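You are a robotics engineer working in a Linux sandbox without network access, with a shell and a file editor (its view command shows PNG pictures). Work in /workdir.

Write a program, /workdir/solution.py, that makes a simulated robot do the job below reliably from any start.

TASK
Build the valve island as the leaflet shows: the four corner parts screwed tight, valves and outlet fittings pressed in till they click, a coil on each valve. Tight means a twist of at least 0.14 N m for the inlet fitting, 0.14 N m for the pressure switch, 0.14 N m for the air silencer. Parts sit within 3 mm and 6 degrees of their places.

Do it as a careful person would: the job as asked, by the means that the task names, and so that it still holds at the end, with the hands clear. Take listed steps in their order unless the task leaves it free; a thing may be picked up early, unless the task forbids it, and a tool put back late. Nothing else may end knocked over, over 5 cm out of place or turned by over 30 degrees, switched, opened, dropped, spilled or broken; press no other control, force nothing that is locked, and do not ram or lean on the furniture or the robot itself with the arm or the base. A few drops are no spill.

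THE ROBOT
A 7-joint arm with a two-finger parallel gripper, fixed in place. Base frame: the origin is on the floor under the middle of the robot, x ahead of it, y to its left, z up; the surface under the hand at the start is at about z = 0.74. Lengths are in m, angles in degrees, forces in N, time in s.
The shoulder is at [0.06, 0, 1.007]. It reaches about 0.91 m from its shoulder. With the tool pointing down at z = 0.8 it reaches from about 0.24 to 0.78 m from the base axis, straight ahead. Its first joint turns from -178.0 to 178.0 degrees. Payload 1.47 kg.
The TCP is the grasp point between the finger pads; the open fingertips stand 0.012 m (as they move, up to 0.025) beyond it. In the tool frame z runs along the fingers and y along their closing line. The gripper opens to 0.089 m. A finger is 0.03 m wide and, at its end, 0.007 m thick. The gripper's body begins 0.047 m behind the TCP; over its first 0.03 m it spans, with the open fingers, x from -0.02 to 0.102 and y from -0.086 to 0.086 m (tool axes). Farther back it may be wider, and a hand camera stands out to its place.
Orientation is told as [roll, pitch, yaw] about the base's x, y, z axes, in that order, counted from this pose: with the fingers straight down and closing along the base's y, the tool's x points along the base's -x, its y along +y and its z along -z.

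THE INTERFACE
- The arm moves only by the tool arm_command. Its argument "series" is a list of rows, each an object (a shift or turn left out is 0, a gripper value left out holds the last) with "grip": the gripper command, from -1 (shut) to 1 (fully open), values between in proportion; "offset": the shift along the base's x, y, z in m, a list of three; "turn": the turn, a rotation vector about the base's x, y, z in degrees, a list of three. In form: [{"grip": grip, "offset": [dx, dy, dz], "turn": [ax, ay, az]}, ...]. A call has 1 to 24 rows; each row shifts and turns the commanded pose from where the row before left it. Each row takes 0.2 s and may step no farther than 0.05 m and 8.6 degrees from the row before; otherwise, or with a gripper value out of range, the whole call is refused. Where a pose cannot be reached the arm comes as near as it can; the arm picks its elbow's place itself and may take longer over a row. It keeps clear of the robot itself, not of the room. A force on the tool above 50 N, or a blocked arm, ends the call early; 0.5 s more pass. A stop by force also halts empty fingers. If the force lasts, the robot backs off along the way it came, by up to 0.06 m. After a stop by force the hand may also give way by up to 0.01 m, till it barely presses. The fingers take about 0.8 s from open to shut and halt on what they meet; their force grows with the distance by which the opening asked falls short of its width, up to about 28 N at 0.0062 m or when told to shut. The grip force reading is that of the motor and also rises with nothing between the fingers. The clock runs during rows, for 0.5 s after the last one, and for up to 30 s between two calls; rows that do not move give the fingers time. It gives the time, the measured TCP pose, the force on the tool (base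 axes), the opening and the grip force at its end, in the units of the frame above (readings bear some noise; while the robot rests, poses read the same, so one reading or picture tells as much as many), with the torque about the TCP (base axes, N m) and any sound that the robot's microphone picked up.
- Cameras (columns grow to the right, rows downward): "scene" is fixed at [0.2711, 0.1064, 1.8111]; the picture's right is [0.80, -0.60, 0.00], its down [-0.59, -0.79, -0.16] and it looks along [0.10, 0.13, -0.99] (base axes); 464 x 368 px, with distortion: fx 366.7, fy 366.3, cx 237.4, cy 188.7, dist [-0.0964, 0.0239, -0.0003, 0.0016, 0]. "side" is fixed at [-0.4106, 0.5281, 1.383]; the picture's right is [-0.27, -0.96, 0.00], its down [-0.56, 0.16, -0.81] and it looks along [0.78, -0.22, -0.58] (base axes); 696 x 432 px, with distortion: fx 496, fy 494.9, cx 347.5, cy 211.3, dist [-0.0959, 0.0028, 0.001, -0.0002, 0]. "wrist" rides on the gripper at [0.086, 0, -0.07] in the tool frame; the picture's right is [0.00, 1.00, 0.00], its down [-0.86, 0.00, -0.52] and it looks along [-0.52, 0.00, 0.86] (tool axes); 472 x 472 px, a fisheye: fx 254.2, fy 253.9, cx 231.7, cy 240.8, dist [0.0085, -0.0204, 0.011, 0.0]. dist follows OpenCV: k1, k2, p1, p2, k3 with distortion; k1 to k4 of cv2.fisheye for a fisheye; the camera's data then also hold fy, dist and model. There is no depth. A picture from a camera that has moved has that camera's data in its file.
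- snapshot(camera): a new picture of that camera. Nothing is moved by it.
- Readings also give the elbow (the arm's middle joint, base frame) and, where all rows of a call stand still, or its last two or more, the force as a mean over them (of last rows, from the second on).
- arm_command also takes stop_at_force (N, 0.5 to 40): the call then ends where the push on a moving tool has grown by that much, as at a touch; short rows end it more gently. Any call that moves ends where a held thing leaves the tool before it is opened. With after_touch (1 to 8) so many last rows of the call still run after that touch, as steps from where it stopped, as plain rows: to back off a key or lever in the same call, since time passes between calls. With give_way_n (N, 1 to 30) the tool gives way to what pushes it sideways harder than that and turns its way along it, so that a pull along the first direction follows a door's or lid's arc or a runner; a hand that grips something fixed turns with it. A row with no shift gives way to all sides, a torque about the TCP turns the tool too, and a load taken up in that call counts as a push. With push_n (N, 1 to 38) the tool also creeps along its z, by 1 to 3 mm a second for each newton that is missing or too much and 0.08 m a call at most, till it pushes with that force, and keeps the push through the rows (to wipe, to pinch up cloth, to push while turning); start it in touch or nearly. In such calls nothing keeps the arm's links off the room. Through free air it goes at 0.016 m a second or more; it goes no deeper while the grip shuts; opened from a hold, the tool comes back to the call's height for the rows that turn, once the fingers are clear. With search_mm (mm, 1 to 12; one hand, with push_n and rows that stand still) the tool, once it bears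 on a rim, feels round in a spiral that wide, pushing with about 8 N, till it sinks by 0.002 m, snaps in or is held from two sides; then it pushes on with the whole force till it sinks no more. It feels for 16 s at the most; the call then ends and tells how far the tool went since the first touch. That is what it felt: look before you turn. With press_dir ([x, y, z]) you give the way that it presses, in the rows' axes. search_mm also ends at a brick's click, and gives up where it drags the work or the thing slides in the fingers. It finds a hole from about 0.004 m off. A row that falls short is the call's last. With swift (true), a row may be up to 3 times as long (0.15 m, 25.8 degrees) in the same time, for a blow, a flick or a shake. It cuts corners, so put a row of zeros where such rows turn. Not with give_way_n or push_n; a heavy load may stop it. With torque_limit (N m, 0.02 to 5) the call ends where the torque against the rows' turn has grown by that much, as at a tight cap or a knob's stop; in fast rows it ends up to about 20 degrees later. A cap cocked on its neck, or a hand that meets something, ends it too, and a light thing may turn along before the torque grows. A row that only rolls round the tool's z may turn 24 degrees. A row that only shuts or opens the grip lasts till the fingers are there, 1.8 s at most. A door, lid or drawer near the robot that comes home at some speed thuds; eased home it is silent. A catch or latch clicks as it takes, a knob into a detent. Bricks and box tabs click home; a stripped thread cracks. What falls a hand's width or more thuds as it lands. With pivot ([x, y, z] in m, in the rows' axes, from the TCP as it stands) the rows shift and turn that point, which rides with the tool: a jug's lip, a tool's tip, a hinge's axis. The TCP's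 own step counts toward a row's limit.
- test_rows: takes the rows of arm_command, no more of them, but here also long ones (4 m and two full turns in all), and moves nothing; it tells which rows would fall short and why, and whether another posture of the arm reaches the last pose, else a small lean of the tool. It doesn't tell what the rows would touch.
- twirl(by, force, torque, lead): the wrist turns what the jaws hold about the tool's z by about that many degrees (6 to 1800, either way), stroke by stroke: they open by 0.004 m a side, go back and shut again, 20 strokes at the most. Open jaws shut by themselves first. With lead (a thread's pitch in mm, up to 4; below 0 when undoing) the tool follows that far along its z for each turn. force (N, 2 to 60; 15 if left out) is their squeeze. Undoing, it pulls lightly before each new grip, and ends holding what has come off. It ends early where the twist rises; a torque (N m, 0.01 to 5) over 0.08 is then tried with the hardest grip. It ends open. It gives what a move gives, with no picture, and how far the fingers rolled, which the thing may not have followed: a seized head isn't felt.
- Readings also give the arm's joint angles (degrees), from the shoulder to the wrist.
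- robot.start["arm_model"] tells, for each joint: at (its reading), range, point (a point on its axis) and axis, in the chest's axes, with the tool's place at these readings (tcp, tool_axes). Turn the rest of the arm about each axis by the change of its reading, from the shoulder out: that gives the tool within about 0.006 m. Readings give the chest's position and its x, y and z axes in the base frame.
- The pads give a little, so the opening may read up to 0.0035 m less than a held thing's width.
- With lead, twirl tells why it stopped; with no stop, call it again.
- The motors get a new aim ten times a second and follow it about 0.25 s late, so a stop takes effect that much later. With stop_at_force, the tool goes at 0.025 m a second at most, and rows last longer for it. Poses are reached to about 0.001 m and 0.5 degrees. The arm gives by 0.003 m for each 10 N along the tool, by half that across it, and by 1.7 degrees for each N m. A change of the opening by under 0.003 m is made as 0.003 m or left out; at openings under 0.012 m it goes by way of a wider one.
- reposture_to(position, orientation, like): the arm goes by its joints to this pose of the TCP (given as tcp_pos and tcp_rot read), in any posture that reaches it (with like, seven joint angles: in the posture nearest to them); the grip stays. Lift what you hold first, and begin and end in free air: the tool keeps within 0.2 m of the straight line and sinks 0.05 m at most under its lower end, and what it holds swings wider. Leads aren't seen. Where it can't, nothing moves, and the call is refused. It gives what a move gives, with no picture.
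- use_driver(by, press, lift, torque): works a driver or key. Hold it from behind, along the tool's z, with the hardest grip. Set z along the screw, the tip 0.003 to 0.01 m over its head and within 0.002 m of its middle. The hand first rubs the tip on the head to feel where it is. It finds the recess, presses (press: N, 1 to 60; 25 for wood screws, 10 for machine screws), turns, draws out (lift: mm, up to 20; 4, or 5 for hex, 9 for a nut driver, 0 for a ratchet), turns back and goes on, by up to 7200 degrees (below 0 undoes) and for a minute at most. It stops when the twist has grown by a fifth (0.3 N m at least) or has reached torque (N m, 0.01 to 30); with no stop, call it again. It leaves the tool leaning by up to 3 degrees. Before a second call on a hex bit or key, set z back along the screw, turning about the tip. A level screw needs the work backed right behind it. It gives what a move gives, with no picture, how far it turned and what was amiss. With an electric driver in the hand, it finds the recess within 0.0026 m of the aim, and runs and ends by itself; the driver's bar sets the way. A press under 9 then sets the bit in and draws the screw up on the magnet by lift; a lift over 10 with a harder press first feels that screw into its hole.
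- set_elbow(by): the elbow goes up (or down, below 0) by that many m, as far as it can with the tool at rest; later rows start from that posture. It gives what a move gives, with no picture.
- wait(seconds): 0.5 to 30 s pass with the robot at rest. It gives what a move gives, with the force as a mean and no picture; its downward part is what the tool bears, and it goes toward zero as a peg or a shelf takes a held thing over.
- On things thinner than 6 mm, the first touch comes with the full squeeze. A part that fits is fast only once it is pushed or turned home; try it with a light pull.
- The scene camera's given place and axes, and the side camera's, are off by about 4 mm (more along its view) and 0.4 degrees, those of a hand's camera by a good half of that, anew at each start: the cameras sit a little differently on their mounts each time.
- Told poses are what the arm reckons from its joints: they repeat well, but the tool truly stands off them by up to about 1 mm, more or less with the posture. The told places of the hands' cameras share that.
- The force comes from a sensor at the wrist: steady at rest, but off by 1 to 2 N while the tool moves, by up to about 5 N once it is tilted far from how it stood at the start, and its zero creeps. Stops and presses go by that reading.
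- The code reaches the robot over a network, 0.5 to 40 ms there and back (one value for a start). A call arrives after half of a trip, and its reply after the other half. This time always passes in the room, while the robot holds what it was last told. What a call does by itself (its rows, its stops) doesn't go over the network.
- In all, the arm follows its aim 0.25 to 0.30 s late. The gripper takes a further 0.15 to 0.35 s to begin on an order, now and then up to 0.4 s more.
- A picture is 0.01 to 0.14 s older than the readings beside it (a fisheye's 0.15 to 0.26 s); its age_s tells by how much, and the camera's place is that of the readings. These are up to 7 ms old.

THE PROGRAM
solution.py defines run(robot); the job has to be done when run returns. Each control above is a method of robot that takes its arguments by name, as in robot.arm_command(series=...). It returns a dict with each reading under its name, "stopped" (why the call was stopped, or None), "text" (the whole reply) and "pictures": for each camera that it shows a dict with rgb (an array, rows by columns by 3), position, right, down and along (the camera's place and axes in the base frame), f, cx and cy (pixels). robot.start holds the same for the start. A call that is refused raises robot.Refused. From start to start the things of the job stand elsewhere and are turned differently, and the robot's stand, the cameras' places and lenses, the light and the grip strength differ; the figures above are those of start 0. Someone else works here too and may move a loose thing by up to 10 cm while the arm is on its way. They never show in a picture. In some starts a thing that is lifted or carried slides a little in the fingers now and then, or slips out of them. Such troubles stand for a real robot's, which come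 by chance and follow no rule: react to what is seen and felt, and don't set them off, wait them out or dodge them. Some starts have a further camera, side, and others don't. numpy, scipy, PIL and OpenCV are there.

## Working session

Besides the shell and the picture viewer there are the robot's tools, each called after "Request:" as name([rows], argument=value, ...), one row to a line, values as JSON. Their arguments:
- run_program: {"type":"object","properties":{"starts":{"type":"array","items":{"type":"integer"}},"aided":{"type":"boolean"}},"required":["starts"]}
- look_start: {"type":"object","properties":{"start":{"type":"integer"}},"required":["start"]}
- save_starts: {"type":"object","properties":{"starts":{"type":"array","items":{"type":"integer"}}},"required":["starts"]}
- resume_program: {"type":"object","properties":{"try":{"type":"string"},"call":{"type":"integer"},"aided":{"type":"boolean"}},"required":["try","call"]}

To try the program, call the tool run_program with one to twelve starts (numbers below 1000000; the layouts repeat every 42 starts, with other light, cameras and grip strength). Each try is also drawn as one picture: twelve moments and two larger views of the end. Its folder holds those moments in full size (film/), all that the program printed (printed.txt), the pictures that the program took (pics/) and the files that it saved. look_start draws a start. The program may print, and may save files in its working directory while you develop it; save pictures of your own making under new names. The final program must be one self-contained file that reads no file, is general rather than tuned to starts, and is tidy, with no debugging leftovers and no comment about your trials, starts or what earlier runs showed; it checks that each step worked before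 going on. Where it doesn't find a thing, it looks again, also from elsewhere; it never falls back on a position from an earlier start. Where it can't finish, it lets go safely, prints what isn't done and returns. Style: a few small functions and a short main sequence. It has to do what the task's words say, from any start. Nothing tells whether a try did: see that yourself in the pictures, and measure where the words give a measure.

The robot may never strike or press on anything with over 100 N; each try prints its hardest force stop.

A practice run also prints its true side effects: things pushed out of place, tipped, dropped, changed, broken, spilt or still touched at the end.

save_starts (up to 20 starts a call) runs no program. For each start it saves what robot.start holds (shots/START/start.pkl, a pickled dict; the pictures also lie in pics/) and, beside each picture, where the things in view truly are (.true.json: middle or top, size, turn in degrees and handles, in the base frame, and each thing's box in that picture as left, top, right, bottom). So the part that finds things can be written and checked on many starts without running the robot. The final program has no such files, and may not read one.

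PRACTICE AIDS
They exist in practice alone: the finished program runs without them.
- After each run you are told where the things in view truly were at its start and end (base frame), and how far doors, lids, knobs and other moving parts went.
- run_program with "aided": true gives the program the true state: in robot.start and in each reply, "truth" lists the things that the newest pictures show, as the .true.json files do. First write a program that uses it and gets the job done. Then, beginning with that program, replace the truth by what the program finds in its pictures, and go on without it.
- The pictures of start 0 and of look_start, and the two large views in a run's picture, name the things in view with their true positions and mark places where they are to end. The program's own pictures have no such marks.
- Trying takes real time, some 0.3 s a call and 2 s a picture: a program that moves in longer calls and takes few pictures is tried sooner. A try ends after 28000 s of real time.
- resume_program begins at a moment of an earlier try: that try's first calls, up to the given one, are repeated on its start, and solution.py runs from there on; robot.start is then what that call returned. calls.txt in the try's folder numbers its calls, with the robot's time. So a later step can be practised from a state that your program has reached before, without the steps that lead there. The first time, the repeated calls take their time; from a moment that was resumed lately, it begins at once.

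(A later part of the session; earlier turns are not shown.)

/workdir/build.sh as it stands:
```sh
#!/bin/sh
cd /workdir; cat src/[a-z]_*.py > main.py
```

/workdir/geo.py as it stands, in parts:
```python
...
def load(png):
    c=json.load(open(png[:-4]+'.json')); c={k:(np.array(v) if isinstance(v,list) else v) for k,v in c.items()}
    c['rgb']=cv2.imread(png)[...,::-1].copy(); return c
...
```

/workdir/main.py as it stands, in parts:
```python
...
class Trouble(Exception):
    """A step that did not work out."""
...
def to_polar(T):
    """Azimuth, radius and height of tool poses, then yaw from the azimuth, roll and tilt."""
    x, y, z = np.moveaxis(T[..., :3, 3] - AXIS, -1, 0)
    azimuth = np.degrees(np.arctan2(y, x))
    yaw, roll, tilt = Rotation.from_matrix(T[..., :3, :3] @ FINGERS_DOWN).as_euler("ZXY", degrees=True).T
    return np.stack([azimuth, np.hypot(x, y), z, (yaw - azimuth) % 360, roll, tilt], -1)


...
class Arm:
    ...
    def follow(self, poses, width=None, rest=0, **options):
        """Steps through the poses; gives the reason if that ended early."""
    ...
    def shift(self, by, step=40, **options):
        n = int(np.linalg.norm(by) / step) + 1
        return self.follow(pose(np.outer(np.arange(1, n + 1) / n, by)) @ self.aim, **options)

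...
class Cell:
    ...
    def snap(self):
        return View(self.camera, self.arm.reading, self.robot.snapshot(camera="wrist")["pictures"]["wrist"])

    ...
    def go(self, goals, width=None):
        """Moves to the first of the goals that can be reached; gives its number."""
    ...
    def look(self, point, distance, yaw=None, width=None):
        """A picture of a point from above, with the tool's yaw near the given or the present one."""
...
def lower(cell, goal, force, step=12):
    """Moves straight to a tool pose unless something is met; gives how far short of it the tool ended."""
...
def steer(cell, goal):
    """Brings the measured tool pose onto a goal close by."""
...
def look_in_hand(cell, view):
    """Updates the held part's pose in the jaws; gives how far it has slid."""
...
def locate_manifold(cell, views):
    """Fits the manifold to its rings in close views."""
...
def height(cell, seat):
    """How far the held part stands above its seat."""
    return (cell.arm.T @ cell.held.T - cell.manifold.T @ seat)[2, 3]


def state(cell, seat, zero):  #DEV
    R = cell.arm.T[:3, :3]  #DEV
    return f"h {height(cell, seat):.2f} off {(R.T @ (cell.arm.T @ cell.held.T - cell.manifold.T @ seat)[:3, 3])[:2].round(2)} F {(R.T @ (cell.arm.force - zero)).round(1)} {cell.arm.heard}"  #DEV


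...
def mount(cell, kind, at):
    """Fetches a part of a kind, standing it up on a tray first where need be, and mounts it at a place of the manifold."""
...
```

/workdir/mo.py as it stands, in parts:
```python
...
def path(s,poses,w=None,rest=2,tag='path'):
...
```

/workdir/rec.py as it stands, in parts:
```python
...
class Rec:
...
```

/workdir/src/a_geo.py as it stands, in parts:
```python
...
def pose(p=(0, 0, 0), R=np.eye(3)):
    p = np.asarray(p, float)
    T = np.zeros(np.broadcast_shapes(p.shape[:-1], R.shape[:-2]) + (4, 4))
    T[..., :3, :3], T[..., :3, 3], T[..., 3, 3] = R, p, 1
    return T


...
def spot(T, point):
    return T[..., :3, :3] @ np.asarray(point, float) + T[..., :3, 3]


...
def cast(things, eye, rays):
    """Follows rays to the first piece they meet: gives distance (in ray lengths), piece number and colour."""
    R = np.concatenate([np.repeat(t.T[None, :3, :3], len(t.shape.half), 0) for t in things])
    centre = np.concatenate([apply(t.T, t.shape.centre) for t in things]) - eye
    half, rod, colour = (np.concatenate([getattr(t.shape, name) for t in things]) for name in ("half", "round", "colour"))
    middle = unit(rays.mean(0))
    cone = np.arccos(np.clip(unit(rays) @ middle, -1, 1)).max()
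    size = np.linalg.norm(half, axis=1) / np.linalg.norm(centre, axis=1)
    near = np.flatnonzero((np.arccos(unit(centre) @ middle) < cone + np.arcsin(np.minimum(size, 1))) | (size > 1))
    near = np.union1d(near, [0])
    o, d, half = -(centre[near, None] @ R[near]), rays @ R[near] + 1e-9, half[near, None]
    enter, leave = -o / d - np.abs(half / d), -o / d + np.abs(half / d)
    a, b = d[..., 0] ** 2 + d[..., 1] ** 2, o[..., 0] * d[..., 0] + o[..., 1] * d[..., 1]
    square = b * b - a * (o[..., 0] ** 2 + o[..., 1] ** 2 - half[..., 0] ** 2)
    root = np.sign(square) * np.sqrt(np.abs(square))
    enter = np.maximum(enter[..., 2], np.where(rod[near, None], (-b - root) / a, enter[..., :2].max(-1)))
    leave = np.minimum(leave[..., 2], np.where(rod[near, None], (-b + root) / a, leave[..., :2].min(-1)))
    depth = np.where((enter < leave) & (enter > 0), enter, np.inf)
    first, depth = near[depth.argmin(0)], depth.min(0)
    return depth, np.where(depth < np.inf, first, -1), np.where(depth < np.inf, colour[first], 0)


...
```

View /workdir/v/a.png

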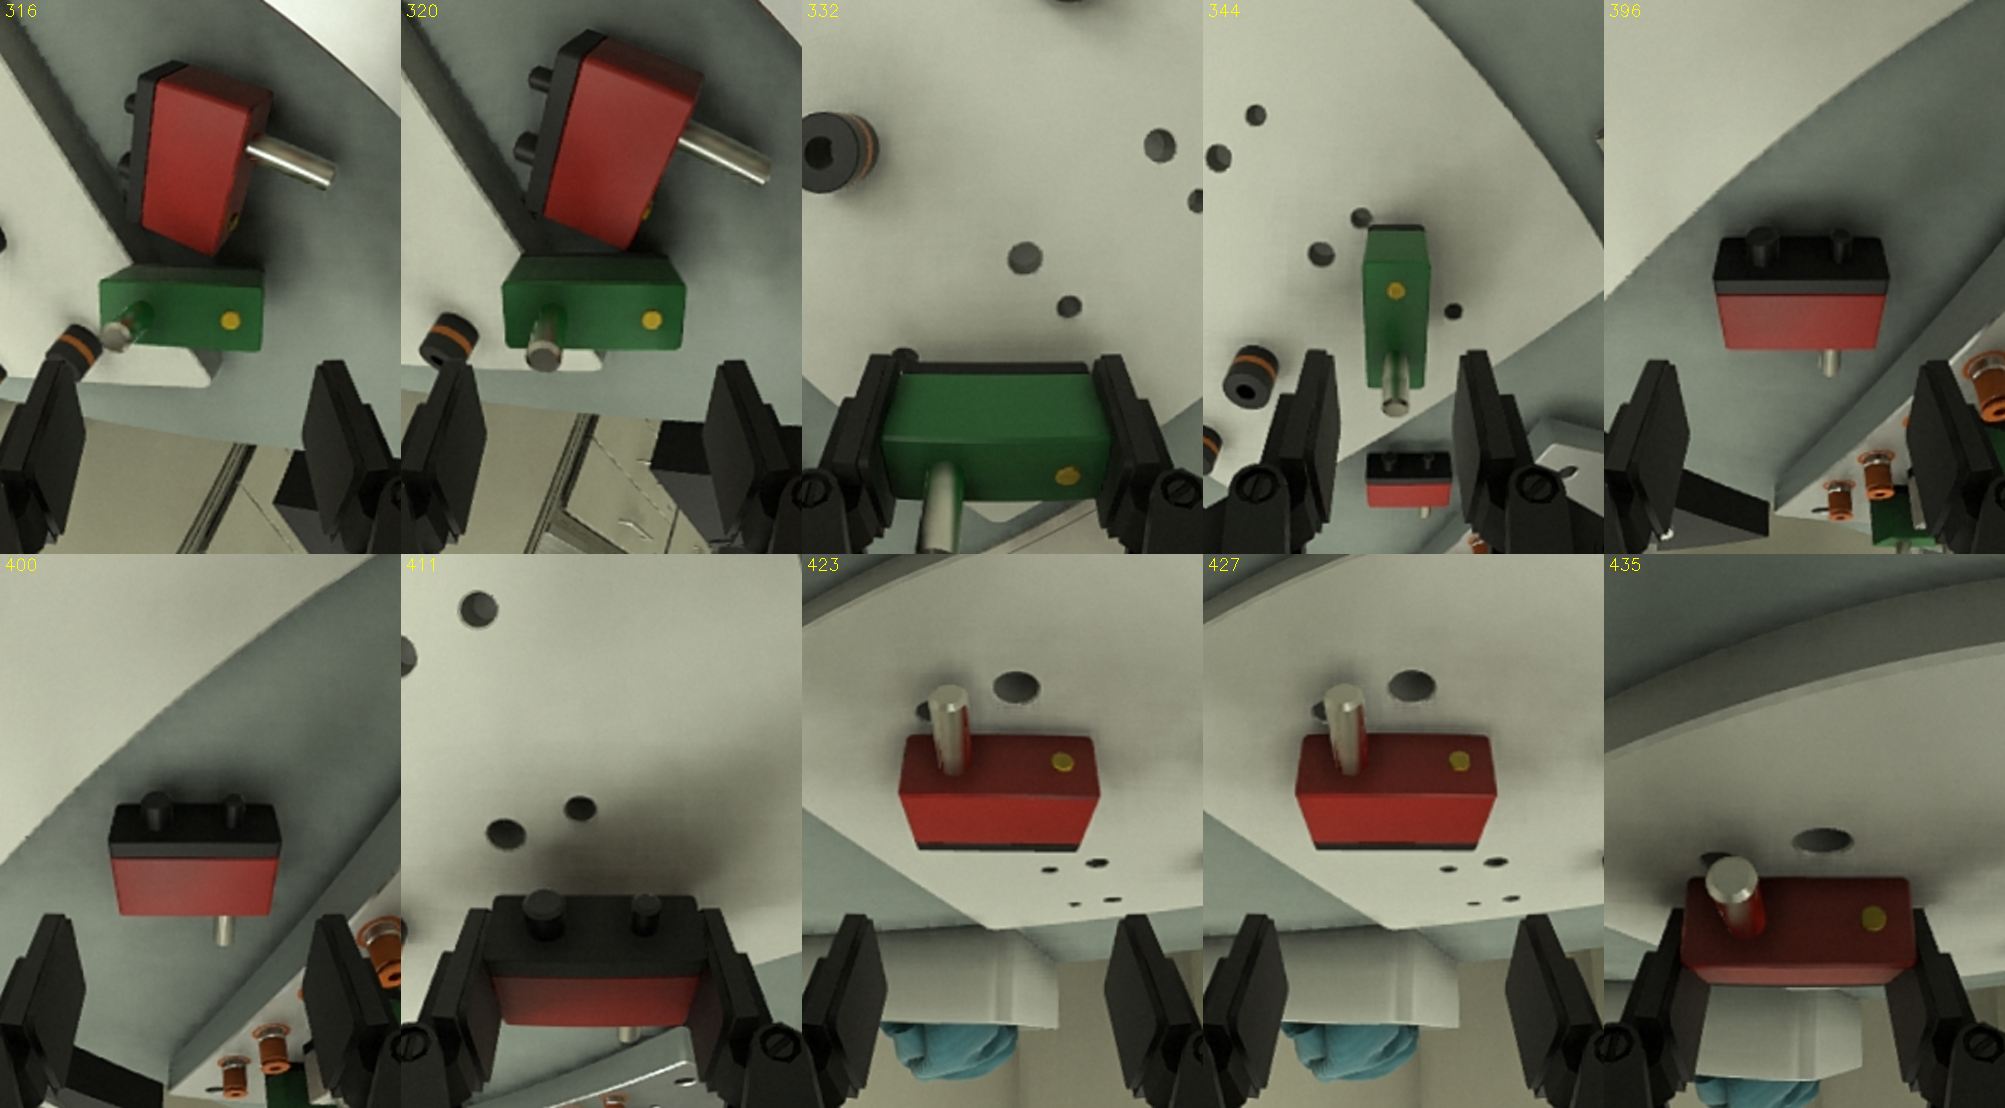

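```bash
cd /workdir; sed -i 's/np.arccos(unit(centre) @ middle) </np.arccos(np.clip(unit(centre) @ middle, -1, 1)) </' src/a_geo.py; ./build.sh
cat > shim.py <<'EOF'
"""dev only"""
import sys; sys.path.insert(0,'/workdir')
import main
from main import *
from rec import Rec
import time,pickle,os,traceback
def begin(robot,resume=None):
    robot=Rec(robot); f=open('log.txt','w')
    def log(*a): print(f'[{robot.n} {robot.t:.0f}]',*a,file=f,flush=True)
    main.log=log
    cell=None
    if resume:
        folder,n=resume
        with open(f'/workdir/{folder}/log.pkl','rb') as g:
            while True:
                name,kw,r=pickle.load(g)
                if name=='note' and r[0]=='cell' and r[1]==n: cell=pickle.loads(r[2]); break
        cell.robot=cell.arm.robot=robot; robot.n=n
    return robot,cell,log
EOF
cat > solution.py <<'EOF'
import sys; sys.path.insert(0,'/workdir')
from shim import *
def run(robot):
    robot,cell,log=begin(robot,('runs/013_start5',178)); arm=cell.arm
    def enter(cell,seat):
        entry=9
        def above(h): return pose(h * Z) @ cell.manifold.T @ seat @ np.linalg.inv(cell.held.T)
        polar = to_polar(above(0))
        locate_manifold(cell, [cell.look(spot(cell.manifold.T, seat[:3, 3] * [0.7, 0.7, 0]), 165, polar[0] + polar[3])])
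        cell.go([above(entry + 25)]); lower(cell, above(entry + 4), 4)
        def raw(name,n,**kw):
            arm.reading=robot.arm_command(series=[{}]*n,**kw); arm.aim=arm.T
            log('   ',name,state(cell,seat,zero),arm.reading['tcp_rot'],arm.reading['ft_torque'],arm.reading['stopped'],'|',' '.join(arm.reading['text'].split('chest axes')[1].split('\n')[1:]))
        for method in ('steps','give','search'):
          for offset in ((0,0),(0.7,0),(-0.7,0),(0,0.7),(0,-0.7))[:1 if method=='steps' else 5]:
            view = cell.snap(); locate_manifold(cell, [view]); look_in_hand(cell, view)
            steer(cell, above(entry + 2) @ pose([*offset, 0])); arm.follow([], rest=3); zero=arm.force
            log(method,offset,state(cell,seat,zero))
            if method=='steps':
                for k in range(12):
                    arm.shift(-0.6*Z,rest=3); log('   step',round((arm.aim @ cell.held.T - cell.manifold.T @ seat)[2, 3],1),state(cell,seat,zero),arm.reading['ft_torque'])
                    if (arm.force-zero)[2]>12: break
            else:
                lower(cell, pose(-(entry + 3) * Z) @ arm.aim, 4, 1); log('   touch',state(cell,seat,zero))
                if method=='give':
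                    raw('give',15,push_n=8,give_way_n=1); raw('give',15,push_n=10,give_way_n=1)
                else: raw('search',3,push_n=10,search_mm=2)
            arm.shift(Z * (entry + 3 - height(cell, seat)), rest=2)
        raise Trouble('end')
    main.enter=enter
    try: mount(cell,'green valve',[-63,0,-9])
    except Trouble as e: print(e)
EOF
```

```text
(no output)
```

Request:
resume_program(try="013_start5", call=178)

```text
start 5: the program ran to its end; ended at 561 s after 119 calls; force stops 0; side effects: vi valve0 is still touched; picture: runs/014_start5/film.png
truly, at the start (base frame, m): valve manifold middle [0.41, 0.375, 0.753], turned -46.0 degrees; solenoid coil middle [0.11, 0.429, 0.767], turned -89.0 degrees; solenoid coil middle [-0.004, 0.485, 0.751], turned 133.0 degrees; solenoid coil middle [0.12, 0.518, 0.767], turned 148.0 degrees; solenoid coil middle [0.207, 0.347, 0.751], turned 134.0 degrees; air valve middle [0.136, 0.645, 0.781], turned -45.0 degrees; outlet fitting middle [0.408, 0.064, 0.747], turned -172.0 degrees; outlet fitting middle [0.497, 0.155, 0.761], turned -44.0 degrees; air valve middle [0.221, 0.56, 0.781], turned -45.0 degrees; outlet fitting middle [0.505, 0.246, 0.747], turned 64.0 degrees; outlet fitting middle [0.54, 0.113, 0.761], turned -44.0 degrees; air valve middle [0.178, 0.602, 0.781], turned -45.0 degrees; outlet fitting middle [0.541, 0.028, 0.761], turned -44.0 degrees; outlet fitting middle [0.583, 0.071, 0.761], turned -44.0 degrees; air valve middle [0.263, 0.518, 0.781], turned -45.0 degrees; outlet fitting middle [0.519, -0.043, 0.747], turned -84.0 degrees
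truly, at the end (base frame, m): valve manifold middle [0.41, 0.375, 0.753], turned -46.0 degrees; solenoid coil middle [0.11, 0.429, 0.767], turned -89.0 degrees; solenoid coil middle [-0.004, 0.485, 0.751], turned 133.0 degrees; solenoid coil middle [0.12, 0.518, 0.767], turned 148.0 degrees; solenoid coil middle [0.207, 0.347, 0.751], turned 134.0 degrees; air valve middle [0.366, 0.422, 0.802], turned -46.0 degrees; outlet fitting middle [0.408, 0.064, 0.747], turned -172.0 degrees; outlet fitting middle [0.491, 0.366, 0.773], turned -143.0 degrees; air valve middle [0.221, 0.56, 0.781], turned -45.0 degrees; outlet fitting middle [0.505, 0.246, 0.747], turned 64.0 degrees; outlet fitting middle [0.462, 0.396, 0.773], turned -146.0 degrees; air valve middle [0.178, 0.602, 0.781], turned -45.0 degrees; outlet fitting middle [0.541, 0.028, 0.761], turned -44.0 degrees; outlet fitting middle [0.433, 0.426, 0.773], turned -24.0 degrees; air valve middle [0.263, 0.518, 0.781], turned -45.0 degrees; outlet fitting middle [0.519, -0.043, 0.747], turned -84.0 degrees
end
```

```bash
cd /workdir; grep -v "steer\|in hand" runs/014_start5/log.txt | cut -c1-330
```

```text
[178 0]  plan green valve [136. 646. 773.] cost 0.0 True 34 [ 83. 650. 798. 141.  -0.  -0.] -> False
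[182 318]   seen green valve [136.2 645.6 747. ] up 1.0 moved 0.5 q 0.7 [0.64 0.65]
[189 330]   grip 22.1 for 22.0 short 0 F [-0.37 -0.36  0.43]
[190 330]   held off [ 0.16 -0.62  0.17]
[193 336]   manifold 0.92 [0.24 0.69 0.38] yaw 0.04
[196 340]   manifold 0.91 [-0.07 -0.12  0.  ] yaw 0.01
[200 345] steps (0, 0) h 11.22 off [-0.6   0.51] F [0. 0. 0.] : snap
[201 346]    step 11.0 h 11.22 off [-0.53  0.58] F [ 0. -0. -0.] : snap [0.06, -0.06, -0.01]
[202 348]    step 10.4 h 10.02 off [-0.53  0.44] F [0.  0.1 0. ] : snap [0.07, -0.05, -0.01]
[203 349]    step 9.8 h 9.92 off [-0.53  0.44] F [ 0.   0.1 -0. ] : snap [0.09, -0.07, -0.02]
[204 350]    step 9.2 h 8.82 off [-0.39  0.58] F [0.1 0.  0. ] : snap [0.07, -0.08, -0.01]
[205 351]    step 8.6 h 8.82 off [-0.39  0.58] F [0.1 0.  0. ] : snap [0.04, -0.06, -0.01]
[206 353]    step 8.0 h 8.02 off [-0.22  0.23] F [ 0.4 -0.3 -1.1] : snap [0.08, -0.04, -0.01]
[207 354]    step 7.4 h 7.92 off [-0.29  0.3 ] F [ 0.8 -0.6 -1.2] : snap [0.08, -0.05, -0.01]
[208 355]    step 6.8 h 7.52 off [-0.22  0.23] F [ 0.1 -0.3 -2.5] : snap [0.03, -0.02, -0.01]
[209 357]    step 6.2 h 7.32 off [-0.15  0.15] F [ 0.  -0.1 -3. ] : snap [0.06, -0.05, -0.02]
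[210 358]    step 5.6 h 6.82 off [-0.01  0.15] F [-0.2  0.1 -4.3] : snap [0.04, -0.04, -0.02]
[211 359]    step 5.0 h 6.82 off [-0.01  0.15] F [-0.3  0.1 -4.3] : snap [0.04, -0.03, -0.01]
[212 361]    step 4.4 h 6.72 off [0.03 0.29] F [-0.7  0.2 -4.9] : snap [0.02, -0.03, -0.02]
[214 362]   manifold 0.89 [ 0.22  0.   -0.24] yaw -0.05
[218 367] give (0, 0) h 10.44 off [ 0.35 -0.08] F [0. 0. 0.] : snap
[219 369]    touch h 8.14 off [1.12 0.08] F [ 0.3  0.6 -1.2] : snap
[220 372]     give h 7.14 off [0.63 0.44] F [-1.  1. -7.] : snap [0.1, 0.1, -135.9] [0.01, -0.06, -0.06] None | 
[221 376]     give h 6.94 off [0.31 0.49] F [-0.9  0.  -9.5] : snap [0.0, 0.2, -135.8] [0.01, -0.01, -0.06] None | 
[223 377]   manifold 0.89 [0.14 0.05 0.07] yaw 0.05
[227 382] give (0.7, 0) h 10.66 off [0.6  0.79] F [0. 0. 0.] : snap
[228 384]    touch h 7.86 off [1.08 0.29] F [-0.2 -0.1 -1.4] : snap
[229 387]     give h 6.96 off [0.59 0.23] F [-1.   0.2 -7.2] : snap [0.0, 0.1, -136.2] [0.09, -0.08, -0.02] None | 
[230 391]     give h 5.96 off [-0.12  0.24] F [-0.8  0.  -9.5] : snap [0.0, 0.1, -136.2] [0.01, -0.04, 0.0] None | 
[232 392]   manifold 0.83 [-0.37 -0.12  0.85] yaw -0.01
[236 397] give (-0.7, 0) h 10.79 off [-0.46 -0.13] F [0. 0. 0.] : snap
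[237 398]    touch h 7.49 off [-0.05  0.26] F [ 0.4  1.3 -0.5] : snap
[238 402]     give h 5.09 off [0.38 0.31] F [-0.4  1.  -7.1] : snap [-0.3, 0.6, -136.2] [0.0, -0.07, -0.02] None | 
[239 405]     give h 4.99 off [0.38 0.36] F [-1.   0.5 -9.8] : snap [-0.4, 0.6, -136.1] [-0.01, -0.02, -0.04] None | 
[241 406]   manifold 0.9 [ 0.13  0.05 -0.82] yaw -0.04
[245 411] give (0, 0.7) h 11.29 off [ 0.03 -0.02] F [0. 0. 0.] : snap
[246 414]    touch h 7.29 off [0.13 0.39] F [ 0.5 -0.2 -1.6] : snap
[247 417]     give h 6.89 off [0.27 0.17] F [-0.9  0.2 -7.2] : snap [0.2, 0.1, -136.1] [0.02, -0.02, -0.02] None | 
[248 421]     give h 5.79 off [0.09 0.31] F [-0.6  0.3 -9.4] : snap [0.2, 0.2, -136.1] [0.03, -0.05, -0.02] None | 
[250 422]   manifold 0.89 [ 0.07 -0.09 -0.08] yaw -0.01
[254 426] give (0, -0.7) h 10.38 off [ 0.17 -1.04] F [0. 0. 0.] : snap
[255 428]    touch h 8.48 off [ 0.6  -0.24] F [ 0.3  1.5 -0.6] : snap
[256 432]     give h 6.88 off [0.57 0.05] F [-0.4  0.9 -7.1] : snap [0.0, 0.2, -136.1] [0.0, -0.04, -0.03] None | 
[257 435]     give h 5.88 off [0.35 0.13] F [-0.8  0.5 -9.5] : snap [0.0, 0.2, -136.1] [-0.01, -0.05, -0.04] None | 
[259 436]   manifold 0.9 [-0.11 -0.06  0.19] yaw 0.02
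[263 441] search (0, 0) h 10.38 off [ 0.89 -0.05] F [0. 0. 0.] : snap
[264 443]    touch h 6.98 off [ 1.02 -0.06] F [ 0.1 -0.2 -1.3] : snap
[265 460]     search h 3.78 off [0.24 0.16] F [-0.3  0.3 -8. ] : snap [0.0, -0.2, -136.6] [0.01, 0.03, 0.2] None | 
[267 461]   manifold 0.9 [ 0.02  0.11 -0.17] yaw 0.02
[270 465] search (0.7, 0) h 11.24 off [1.07 0.33] F [0. 0. 0.] : snap
[271 467]    touch h 7.84 off [1.55 0.24] F [-0.1  0.1 -1.4] : snap
[272 484]     search h 5.04 off [0.14 0.51] F [-1.1  0.2 -8.2] : snap [0.5, -0.3, -135.0] [-0.2, -0.16, -0.36] None | 
[274 485]   manifold 0.88 [0.09 0.02 0.05] yaw -0.0
[278 490] search (-0.7, 0) h 11.47 off [-0.4   0.45] F [0. 0. 0.] : snap
[279 492]    touch h 7.37 off [0.15 0.43] F [-0.1  0.1 -1.4] : snap
[280 509]     search h 5.98 off [0.19 0.21] F [-0.7 -0.  -8. ] : snap [0.3, 0.4, -136.8] [-0.04, -0.02, 0.23] None | 
[282 510]   manifold 0.9 [-0.07  0.17 -0.07] yaw 0.03
[286 515] search (0, 0.7) h 10.50 off [-0.04  0.56] F [0. 0. 0.] : snap
[287 517]    touch h 7.80 off [0.8  0.42] F [ 0.   0.1 -1.7] : snap
[288 534]     search h 6.40 off [-0.14  0.25] F [ 0.3  2.1 -8. ] : snap [-0.8, -0.2, -137.6] [0.07, 0.34, 0.28] None | 
[290 536]   manifold 0.9 [ 0.07 -0.09 -0.06] yaw 0.0
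[294 540] search (0, -0.7) h 11.23 off [ 0.56 -1.18] F [0. 0. 0.] : snap
[295 542]    touch h 8.53 off [ 0.82 -1.54] F [-0.2  0.  -0.4] : snap
[296 559]     search h 4.34 off [-0.07 -0.07] F [-1.   0.6 -8. ] : snap [0.1, -0.4, -137.0] [-0.17, 0.01, 0.34] None | 
```

```bash
cd /workdir; grep MOUNT runs/013_start5/log.txt; cat > solution.py <<'EOF'
import sys; sys.path.insert(0,'/workdir')
from shim import *
def run(robot):
    robot,cell,log=begin(robot,('runs/013_start5',36)); arm=cell.arm
    def enter(cell,seat):
        entry=9
        def above(h): return pose(h * Z) @ cell.manifold.T @ seat @ np.linalg.inv(cell.held.T)
        polar = to_polar(above(0))
        locate_manifold(cell, [cell.look(spot(cell.manifold.T, seat[:3, 3] * [0.7, 0.7, 0]), 165, polar[0] + polar[3])])
        cell.go([above(entry + 25)]); lower(cell, above(entry + 4), 4)
        def raw(name,rows,**kw):
            arm.reading=robot.arm_command(series=rows,**kw); arm.aim=arm.T
            log('   ',name,state(cell,seat,zero),arm.reading['tcp_rot'],arm.reading['ft_torque'],arm.reading['stopped'],'|',' '.join(arm.reading['text'].split('chest axes')[1].split('\n')[1:]))
        for offset in ((0,0),(1,0),(-1,0),(0,1),(0,-1),(2,0),(-2,0),(0,2),(0,-2),(3.5,0),(0,3.5),(0,8)):
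            view = cell.snap(); locate_manifold(cell, [view]); look_in_hand(cell, view)
            steer(cell, above(entry + 2) @ pose([*offset, 0])); arm.follow([], rest=3); zero=arm.force; arm.heard=''
            log('TRY',offset,state(cell,seat,zero))
            raw('give',[{}]*10,push_n=5,give_way_n=1)
            raw('twist',[{'turn':[0,0,a]} for a in (5,5,-5,-5,-5,-5,5,5,0,0)],push_n=5,give_way_n=1)
            arm.shift(Z * (entry + 3 - height(cell, seat)), rest=2)
        raise Trouble('end')
    main.enter=enter
    try: mount(cell,'orange fitting',[-63,52,-9])
    except Trouble as e: print(e)
EOF
```

```text
[34 51] MOUNT orange fitting [-63, 52, -9] real 79
[70 135] MOUNT orange fitting [-21, 52, -9] real 133
[104 186] MOUNT orange fitting [21, 52, -9] real 179
[139 241] MOUNT orange fitting [63, 52, -9] real 226
[178 308] MOUNT green valve [-63, 0, -9] real 285
```

```bash
cd /workdir; sed -i "s/013_start5',36/013_start5',34/" solution.py
```

```text
(no output)
```

Request:
resume_program(try="013_start5", call=34)

```text
start 5: the program ran to its end; ended at 214 s after 113 calls; force stops 0; side effects: vi orange3 is still touched; picture: runs/015_start5/film.png
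truly, at the start (base frame, m): valve manifold middle [0.41, 0.375, 0.753], turned -46.0 degrees; solenoid coil middle [0.11, 0.429, 0.767], turned -89.0 degrees; solenoid coil middle [-0.004, 0.485, 0.751], turned 133.0 degrees; solenoid coil middle [0.12, 0.518, 0.767], turned 148.0 degrees; solenoid coil middle [0.207, 0.347, 0.751], turned 134.0 degrees; air valve middle [0.136, 0.645, 0.781], turned -45.0 degrees; outlet fitting middle [0.408, 0.064, 0.747], turned -172.0 degrees; outlet fitting middle [0.497, 0.155, 0.761], turned -44.0 degrees; air valve middle [0.221, 0.56, 0.781], turned -45.0 degrees; outlet fitting middle [0.505, 0.246, 0.747], turned 64.0 degrees; outlet fitting middle [0.54, 0.113, 0.761], turned -44.0 degrees; air valve middle [0.178, 0.602, 0.781], turned -45.0 degrees; outlet fitting middle [0.541, 0.028, 0.761], turned -44.0 degrees; outlet fitting middle [0.583, 0.071, 0.761], turned -44.0 degrees; air valve middle [0.263, 0.518, 0.781], turned -45.0 degrees; outlet fitting middle [0.519, -0.043, 0.747], turned -84.0 degrees
truly, at the end (base frame, m): valve manifold middle [0.41, 0.375, 0.753], turned -46.0 degrees; solenoid coil middle [0.11, 0.429, 0.767], turned -89.0 degrees; solenoid coil middle [-0.004, 0.485, 0.751], turned 133.0 degrees; solenoid coil middle [0.12, 0.518, 0.767], turned 148.0 degrees; solenoid coil middle [0.207, 0.347, 0.751], turned 134.0 degrees; air valve middle [0.136, 0.645, 0.781], turned -45.0 degrees; outlet fitting middle [0.408, 0.064, 0.747], turned -172.0 degrees; outlet fitting middle [0.497, 0.155, 0.761], turned -44.0 degrees; air valve middle [0.221, 0.56, 0.781], turned -45.0 degrees; outlet fitting middle [0.505, 0.246, 0.747], turned 64.0 degrees; outlet fitting middle [0.54, 0.113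, 0.761], turned -44.0 degrees; air valve middle [0.178, 0.602, 0.781], turned -45.0 degrees; outlet fitting middle [0.541, 0.028, 0.761], turned -44.0 degrees; outlet fitting middle [0.583, 0.071, 0.761], turned -44.0 degrees; air valve middle [0.263, 0.518, 0.781], turned -45.0 degrees; outlet fitting middle [0.519, -0.043, 0.747], turned -84.0 degrees
end
```

```bash
cd /workdir; grep -v "steer\|in hand t" runs/015_start5/log.txt | cut -c1-230
```

```text
[34 0]  plan orange fitting [627.  29. 763.] cost 0.0 True 26 [  3. 568. 787.  73.   0.   0.] -> False
[36 60] elbow 30 -20.0 [ 0.9  1.6 -0.9]
[40 63]   seen orange fitting [626.7  29.  747.1] up 1.0 moved 0.7 q 0.68 [0.77 0.9 ]
[47 75]   grip 13.9 for 13.8 short 0 F [-0.2  -0.32  0.05]
[48 75]   held off [ 0.4   0.58 -0.46]
[51 82]   manifold 0.89 [ 0.4  -0.34 -0.15] yaw 0.09
[54 86]   manifold 0.75 [-0.23 -0.04  0.3 ] yaw 0.05
[54 86]   in hand free 0.63 [-0.58 -0.12  1.52] [-0.  -0.7  0. ]
[58 91] TRY (0, 0) h 10.72 off [-0.33 -0.33] F [0. 0. 0.] 
[59 93]     give h 0.02 off [-0.57 -0.45] F [ 0.5  0.7 -2.7]  [0.2, 0.7, 103.9] [0.03, -0.01, -0.01] None | 
[60 96]     twist h 0.02 off [-0.5  -0.41] F [ 0.3  0.7 -5.1]  [0.5, 0.6, 104.1] [0.01, -0.01, -0.01] None | 
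[62 97]   manifold 0.75 [-0.01 -0.   -0.08] yaw -0.1
[62 97]   in hand free 0.67 [-1.01 -0.12  0.75] [-0.  -0.6 -0. ]
[66 102] TRY (1, 0) h 10.89 off [ 1.08 -0.69] F [0. 0. 0.] 
[67 104]     give h -0.01 off [ 0.12 -0.36] F [-0.7  0.  -2.2]  [0.6, 0.9, 103.9] [0.03, -0.01, 0.0] None | 
[68 107]     twist h -0.01 off [-0.1  -0.55] F [ 0.2  1.1 -5.3]  [0.5, 0.7, 103.8] [0.03, 0.0, 0.0] None | 
[70 108]   manifold 0.75 [ 0.04  0.11 -0.13] yaw 0.06
[70 108]   in hand free 0.66 [-1.54 -0.09  0.9 ] [-0.  -1.5 -0. ]
[74 112] TRY (-1, 0) h 10.52 off [-0.76  0.46] F [0. 0. 0.] 
[75 115]     give h 1.12 off [0.09 0.38] F [ 0.3 -0.  -2.3]  [0.2, 1.2, 103.8] [0.04, -0.03, -0.01] None | 
[76 118]     twist h 0.41 off [-0.66 -0.19] F [ 0.5  0.2 -4.9]  [0.2, 1.0, 104.0] [0.01, -0.01, -0.01] None | 
[78 119]   manifold 0.76 [0.03 0.04 0.15] yaw -0.06
[78 119]   in hand free 0.63 [-1.46 -0.11  0.94] [-0.  -1.3 -0. ]
[82 123] TRY (0, 1) h 11.05 off [-0.81  1.12] F [0. 0. 0.] 
[83 126]     give h 0.15 off [-0.46  0.2 ] F [ 0.7 -0.4 -2.3]  [0.1, 1.1, 104.0] [0.02, -0.06, 0.0] None | 
[84 128]     twist h 0.15 off [-0.6   0.03] F [ 0.2  0.2 -5. ]  [0.1, 0.7, 103.9] [0.04, 0.0, -0.01] None | 
[86 129]   manifold 0.77 [-0.29 -0.13 -0.23] yaw 0.14
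[86 129]   in hand free 0.61 [-0.99 -0.04  0.72] [-0.  -0.9 -0. ]
[90 134] TRY (0, -1) h 11.15 off [ 0.5 -0.5] F [0. 0. 0.] 
[91 137]     give h 0.25 off [-0.22 -0.7 ] F [-0.   0.5 -2.4]  [0.8, 0.6, 103.9] [0.0, 0.0, 0.0] None | 
[92 139]     twist h 0.25 off [ 0.02 -0.58] F [-0.2  0.5 -4.8]  [0.6, 0.6, 103.9] [0.04, -0.02, 0.0] None | 
[94 140]   manifold 0.75 [ 0.45 -0.06  0.31] yaw -0.12
[94 140]   in hand free 0.59 [-0.74 -0.03  0.56] [-0.  -0.5 -0. ]
[98 145] TRY (2, 0) h 11.03 off [2.38 0.72] F [0. 0. 0.] 
[99 148]     give h 6.43 off [ 0.86 -0.02] F [-0.6  0.4 -3.6]  [0.3, 0.6, 104.0] [0.06, 0.01, 0.0] None | 
[100 150]     twist h -0.07 off [-0.1  -0.05] F [ 0.2  0.8 -4.6]  [0.0, 1.0, 103.6] [0.03, 0.0, 0.0] None | 
[102 151]   manifold 0.75 [-0.28  0.23 -0.1 ] yaw 0.08
[102 151]   in hand free 0.56 [-0.66  0.    0.48] [-0.  -0.6 -0. ]
[105 155] TRY (-2, 0) h 11.00 off [-1.91  0.14] F [0. 0. 0.] 
[106 157]     give h 7.90 off [-2.54 -0.57] F [ 0.5  0.4 -3.6]  [0.4, 0.6, 104.1] [0.09, -0.06, 0.0] None | 
[107 160]     twist h 7.91 off [-2.27 -0.03] F [ 0.7  0.7 -5.3]  [1.0, 0.8, 104.0] [0.06, -0.03, 0.0] None | 
[109 161]   manifold 0.76 [-0.06 -0.28 -0.07] yaw -0.03
[109 161]   in hand free 0.61 [-1.18 -0.04  0.62] [-0.  -1.5 -0. ]
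[113 166] TRY (0, 2) h 10.26 off [-0.37  1.48] F [0. 0. 0.] 
[114 168]     give h 0.06 off [-0.48 -0.05] F [ 0.6 -0.6 -1.9]  [0.3, 0.5, 104.0] [0.03, -0.06, -0.01] None | 
[115 171]     twist h 0.06 off [-0.31  0.08] F [-0.   0.2 -3.8]  [0.2, 0.8, 104.0] [0.04, -0.05, 0.0] None | 
[117 172]   manifold 0.75 [-0.28  0.14 -0.22] yaw -0.02
[117 172]   in hand free 0.57 [-0.54 -0.01  0.52] [-0.  -0.1 -0. ]
[121 176] TRY (0, -2) h 11.07 off [-0.43 -1.91] F [0. 0. 0.] 
[122 179]     give h 2.87 off [ 0.28 -0.24] F [ 0.5  0.9 -2.3]  [0.7, 0.7, 103.9] [0.1, -0.02, 0.0] None | 
[123 181]     twist h 0.37 off [ 0.36 -0.76] F [-0.2  0.9 -4.4]  [0.8, 1.1, 103.9] [0.05, -0.01, -0.01] None | 
[125 182]   manifold 0.76 [ 0.35 -0.03  0.08] yaw 0.1
[125 182]   in hand free 0.59 [-0.56 -0.01  0.44] [-0.  -0.3 -0. ]
[128 186] TRY (3.5, 0) h 10.98 off [3.92 0.01] F [0. 0. 0.] 
[129 189]     give h 8.28 off [ 3.57 -0.46] F [ 0.7  0.8 -4.1]  [0.4, 0.8, 103.8] [0.03, -0.01, 0.0] None | 
[130 191]     twist h 8.08 off [3.64 0.69] F [ 0.6  1.1 -5.4]  [0.2, 0.9, 103.6] [0.0, 0.01, -0.01] None | 
[132 192]   manifold 0.75 [0.07 0.17 0.27] yaw -0.06
[132 192]   in hand free 0.63 [-1.17 -0.06  0.59] [-0.  -1.3 -0. ]
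[136 197] TRY (0, 3.5) h 11.21 off [0.32 3.18] F [0. 0. 0.] 
[137 199]     give h 7.71 off [0.39 2.82] F [ 0.6  0.7 -4.1]  [0.1, 0.2, 103.8] [0.06, 0.0, 0.0] None | 
[138 202]     twist h 6.71 off [0.47 1.7 ] F [-0.5 -1.6 -4.7]  [-0.1, 0.4, 103.8] [0.08, -0.04, 0.0] None | 
[140 203]   manifold 0.75 [-0.1  -0.19 -0.1 ] yaw -0.03
[140 203]   in hand free 0.56 [-1.45 -0.07  0.84] [-0.  -1.3  0. ]
[144 208] TRY (0, 8) h 10.73 off [0.77 7.67] F [0. 0. 0.] 
[145 210]     give h 7.92 off [0.83 7.92] F [ 0.6  0.7 -4. ]  [0.5, 0.9, 103.8] [0.03, -0.05, -0.01] None | 
[146 213]     twist h 8.12 off [1.09 8.33] F [ 0.2  0.3 -5.1]  [0.3, 0.9, 103.9] [0.03, -0.04, -0.02] None | 
```

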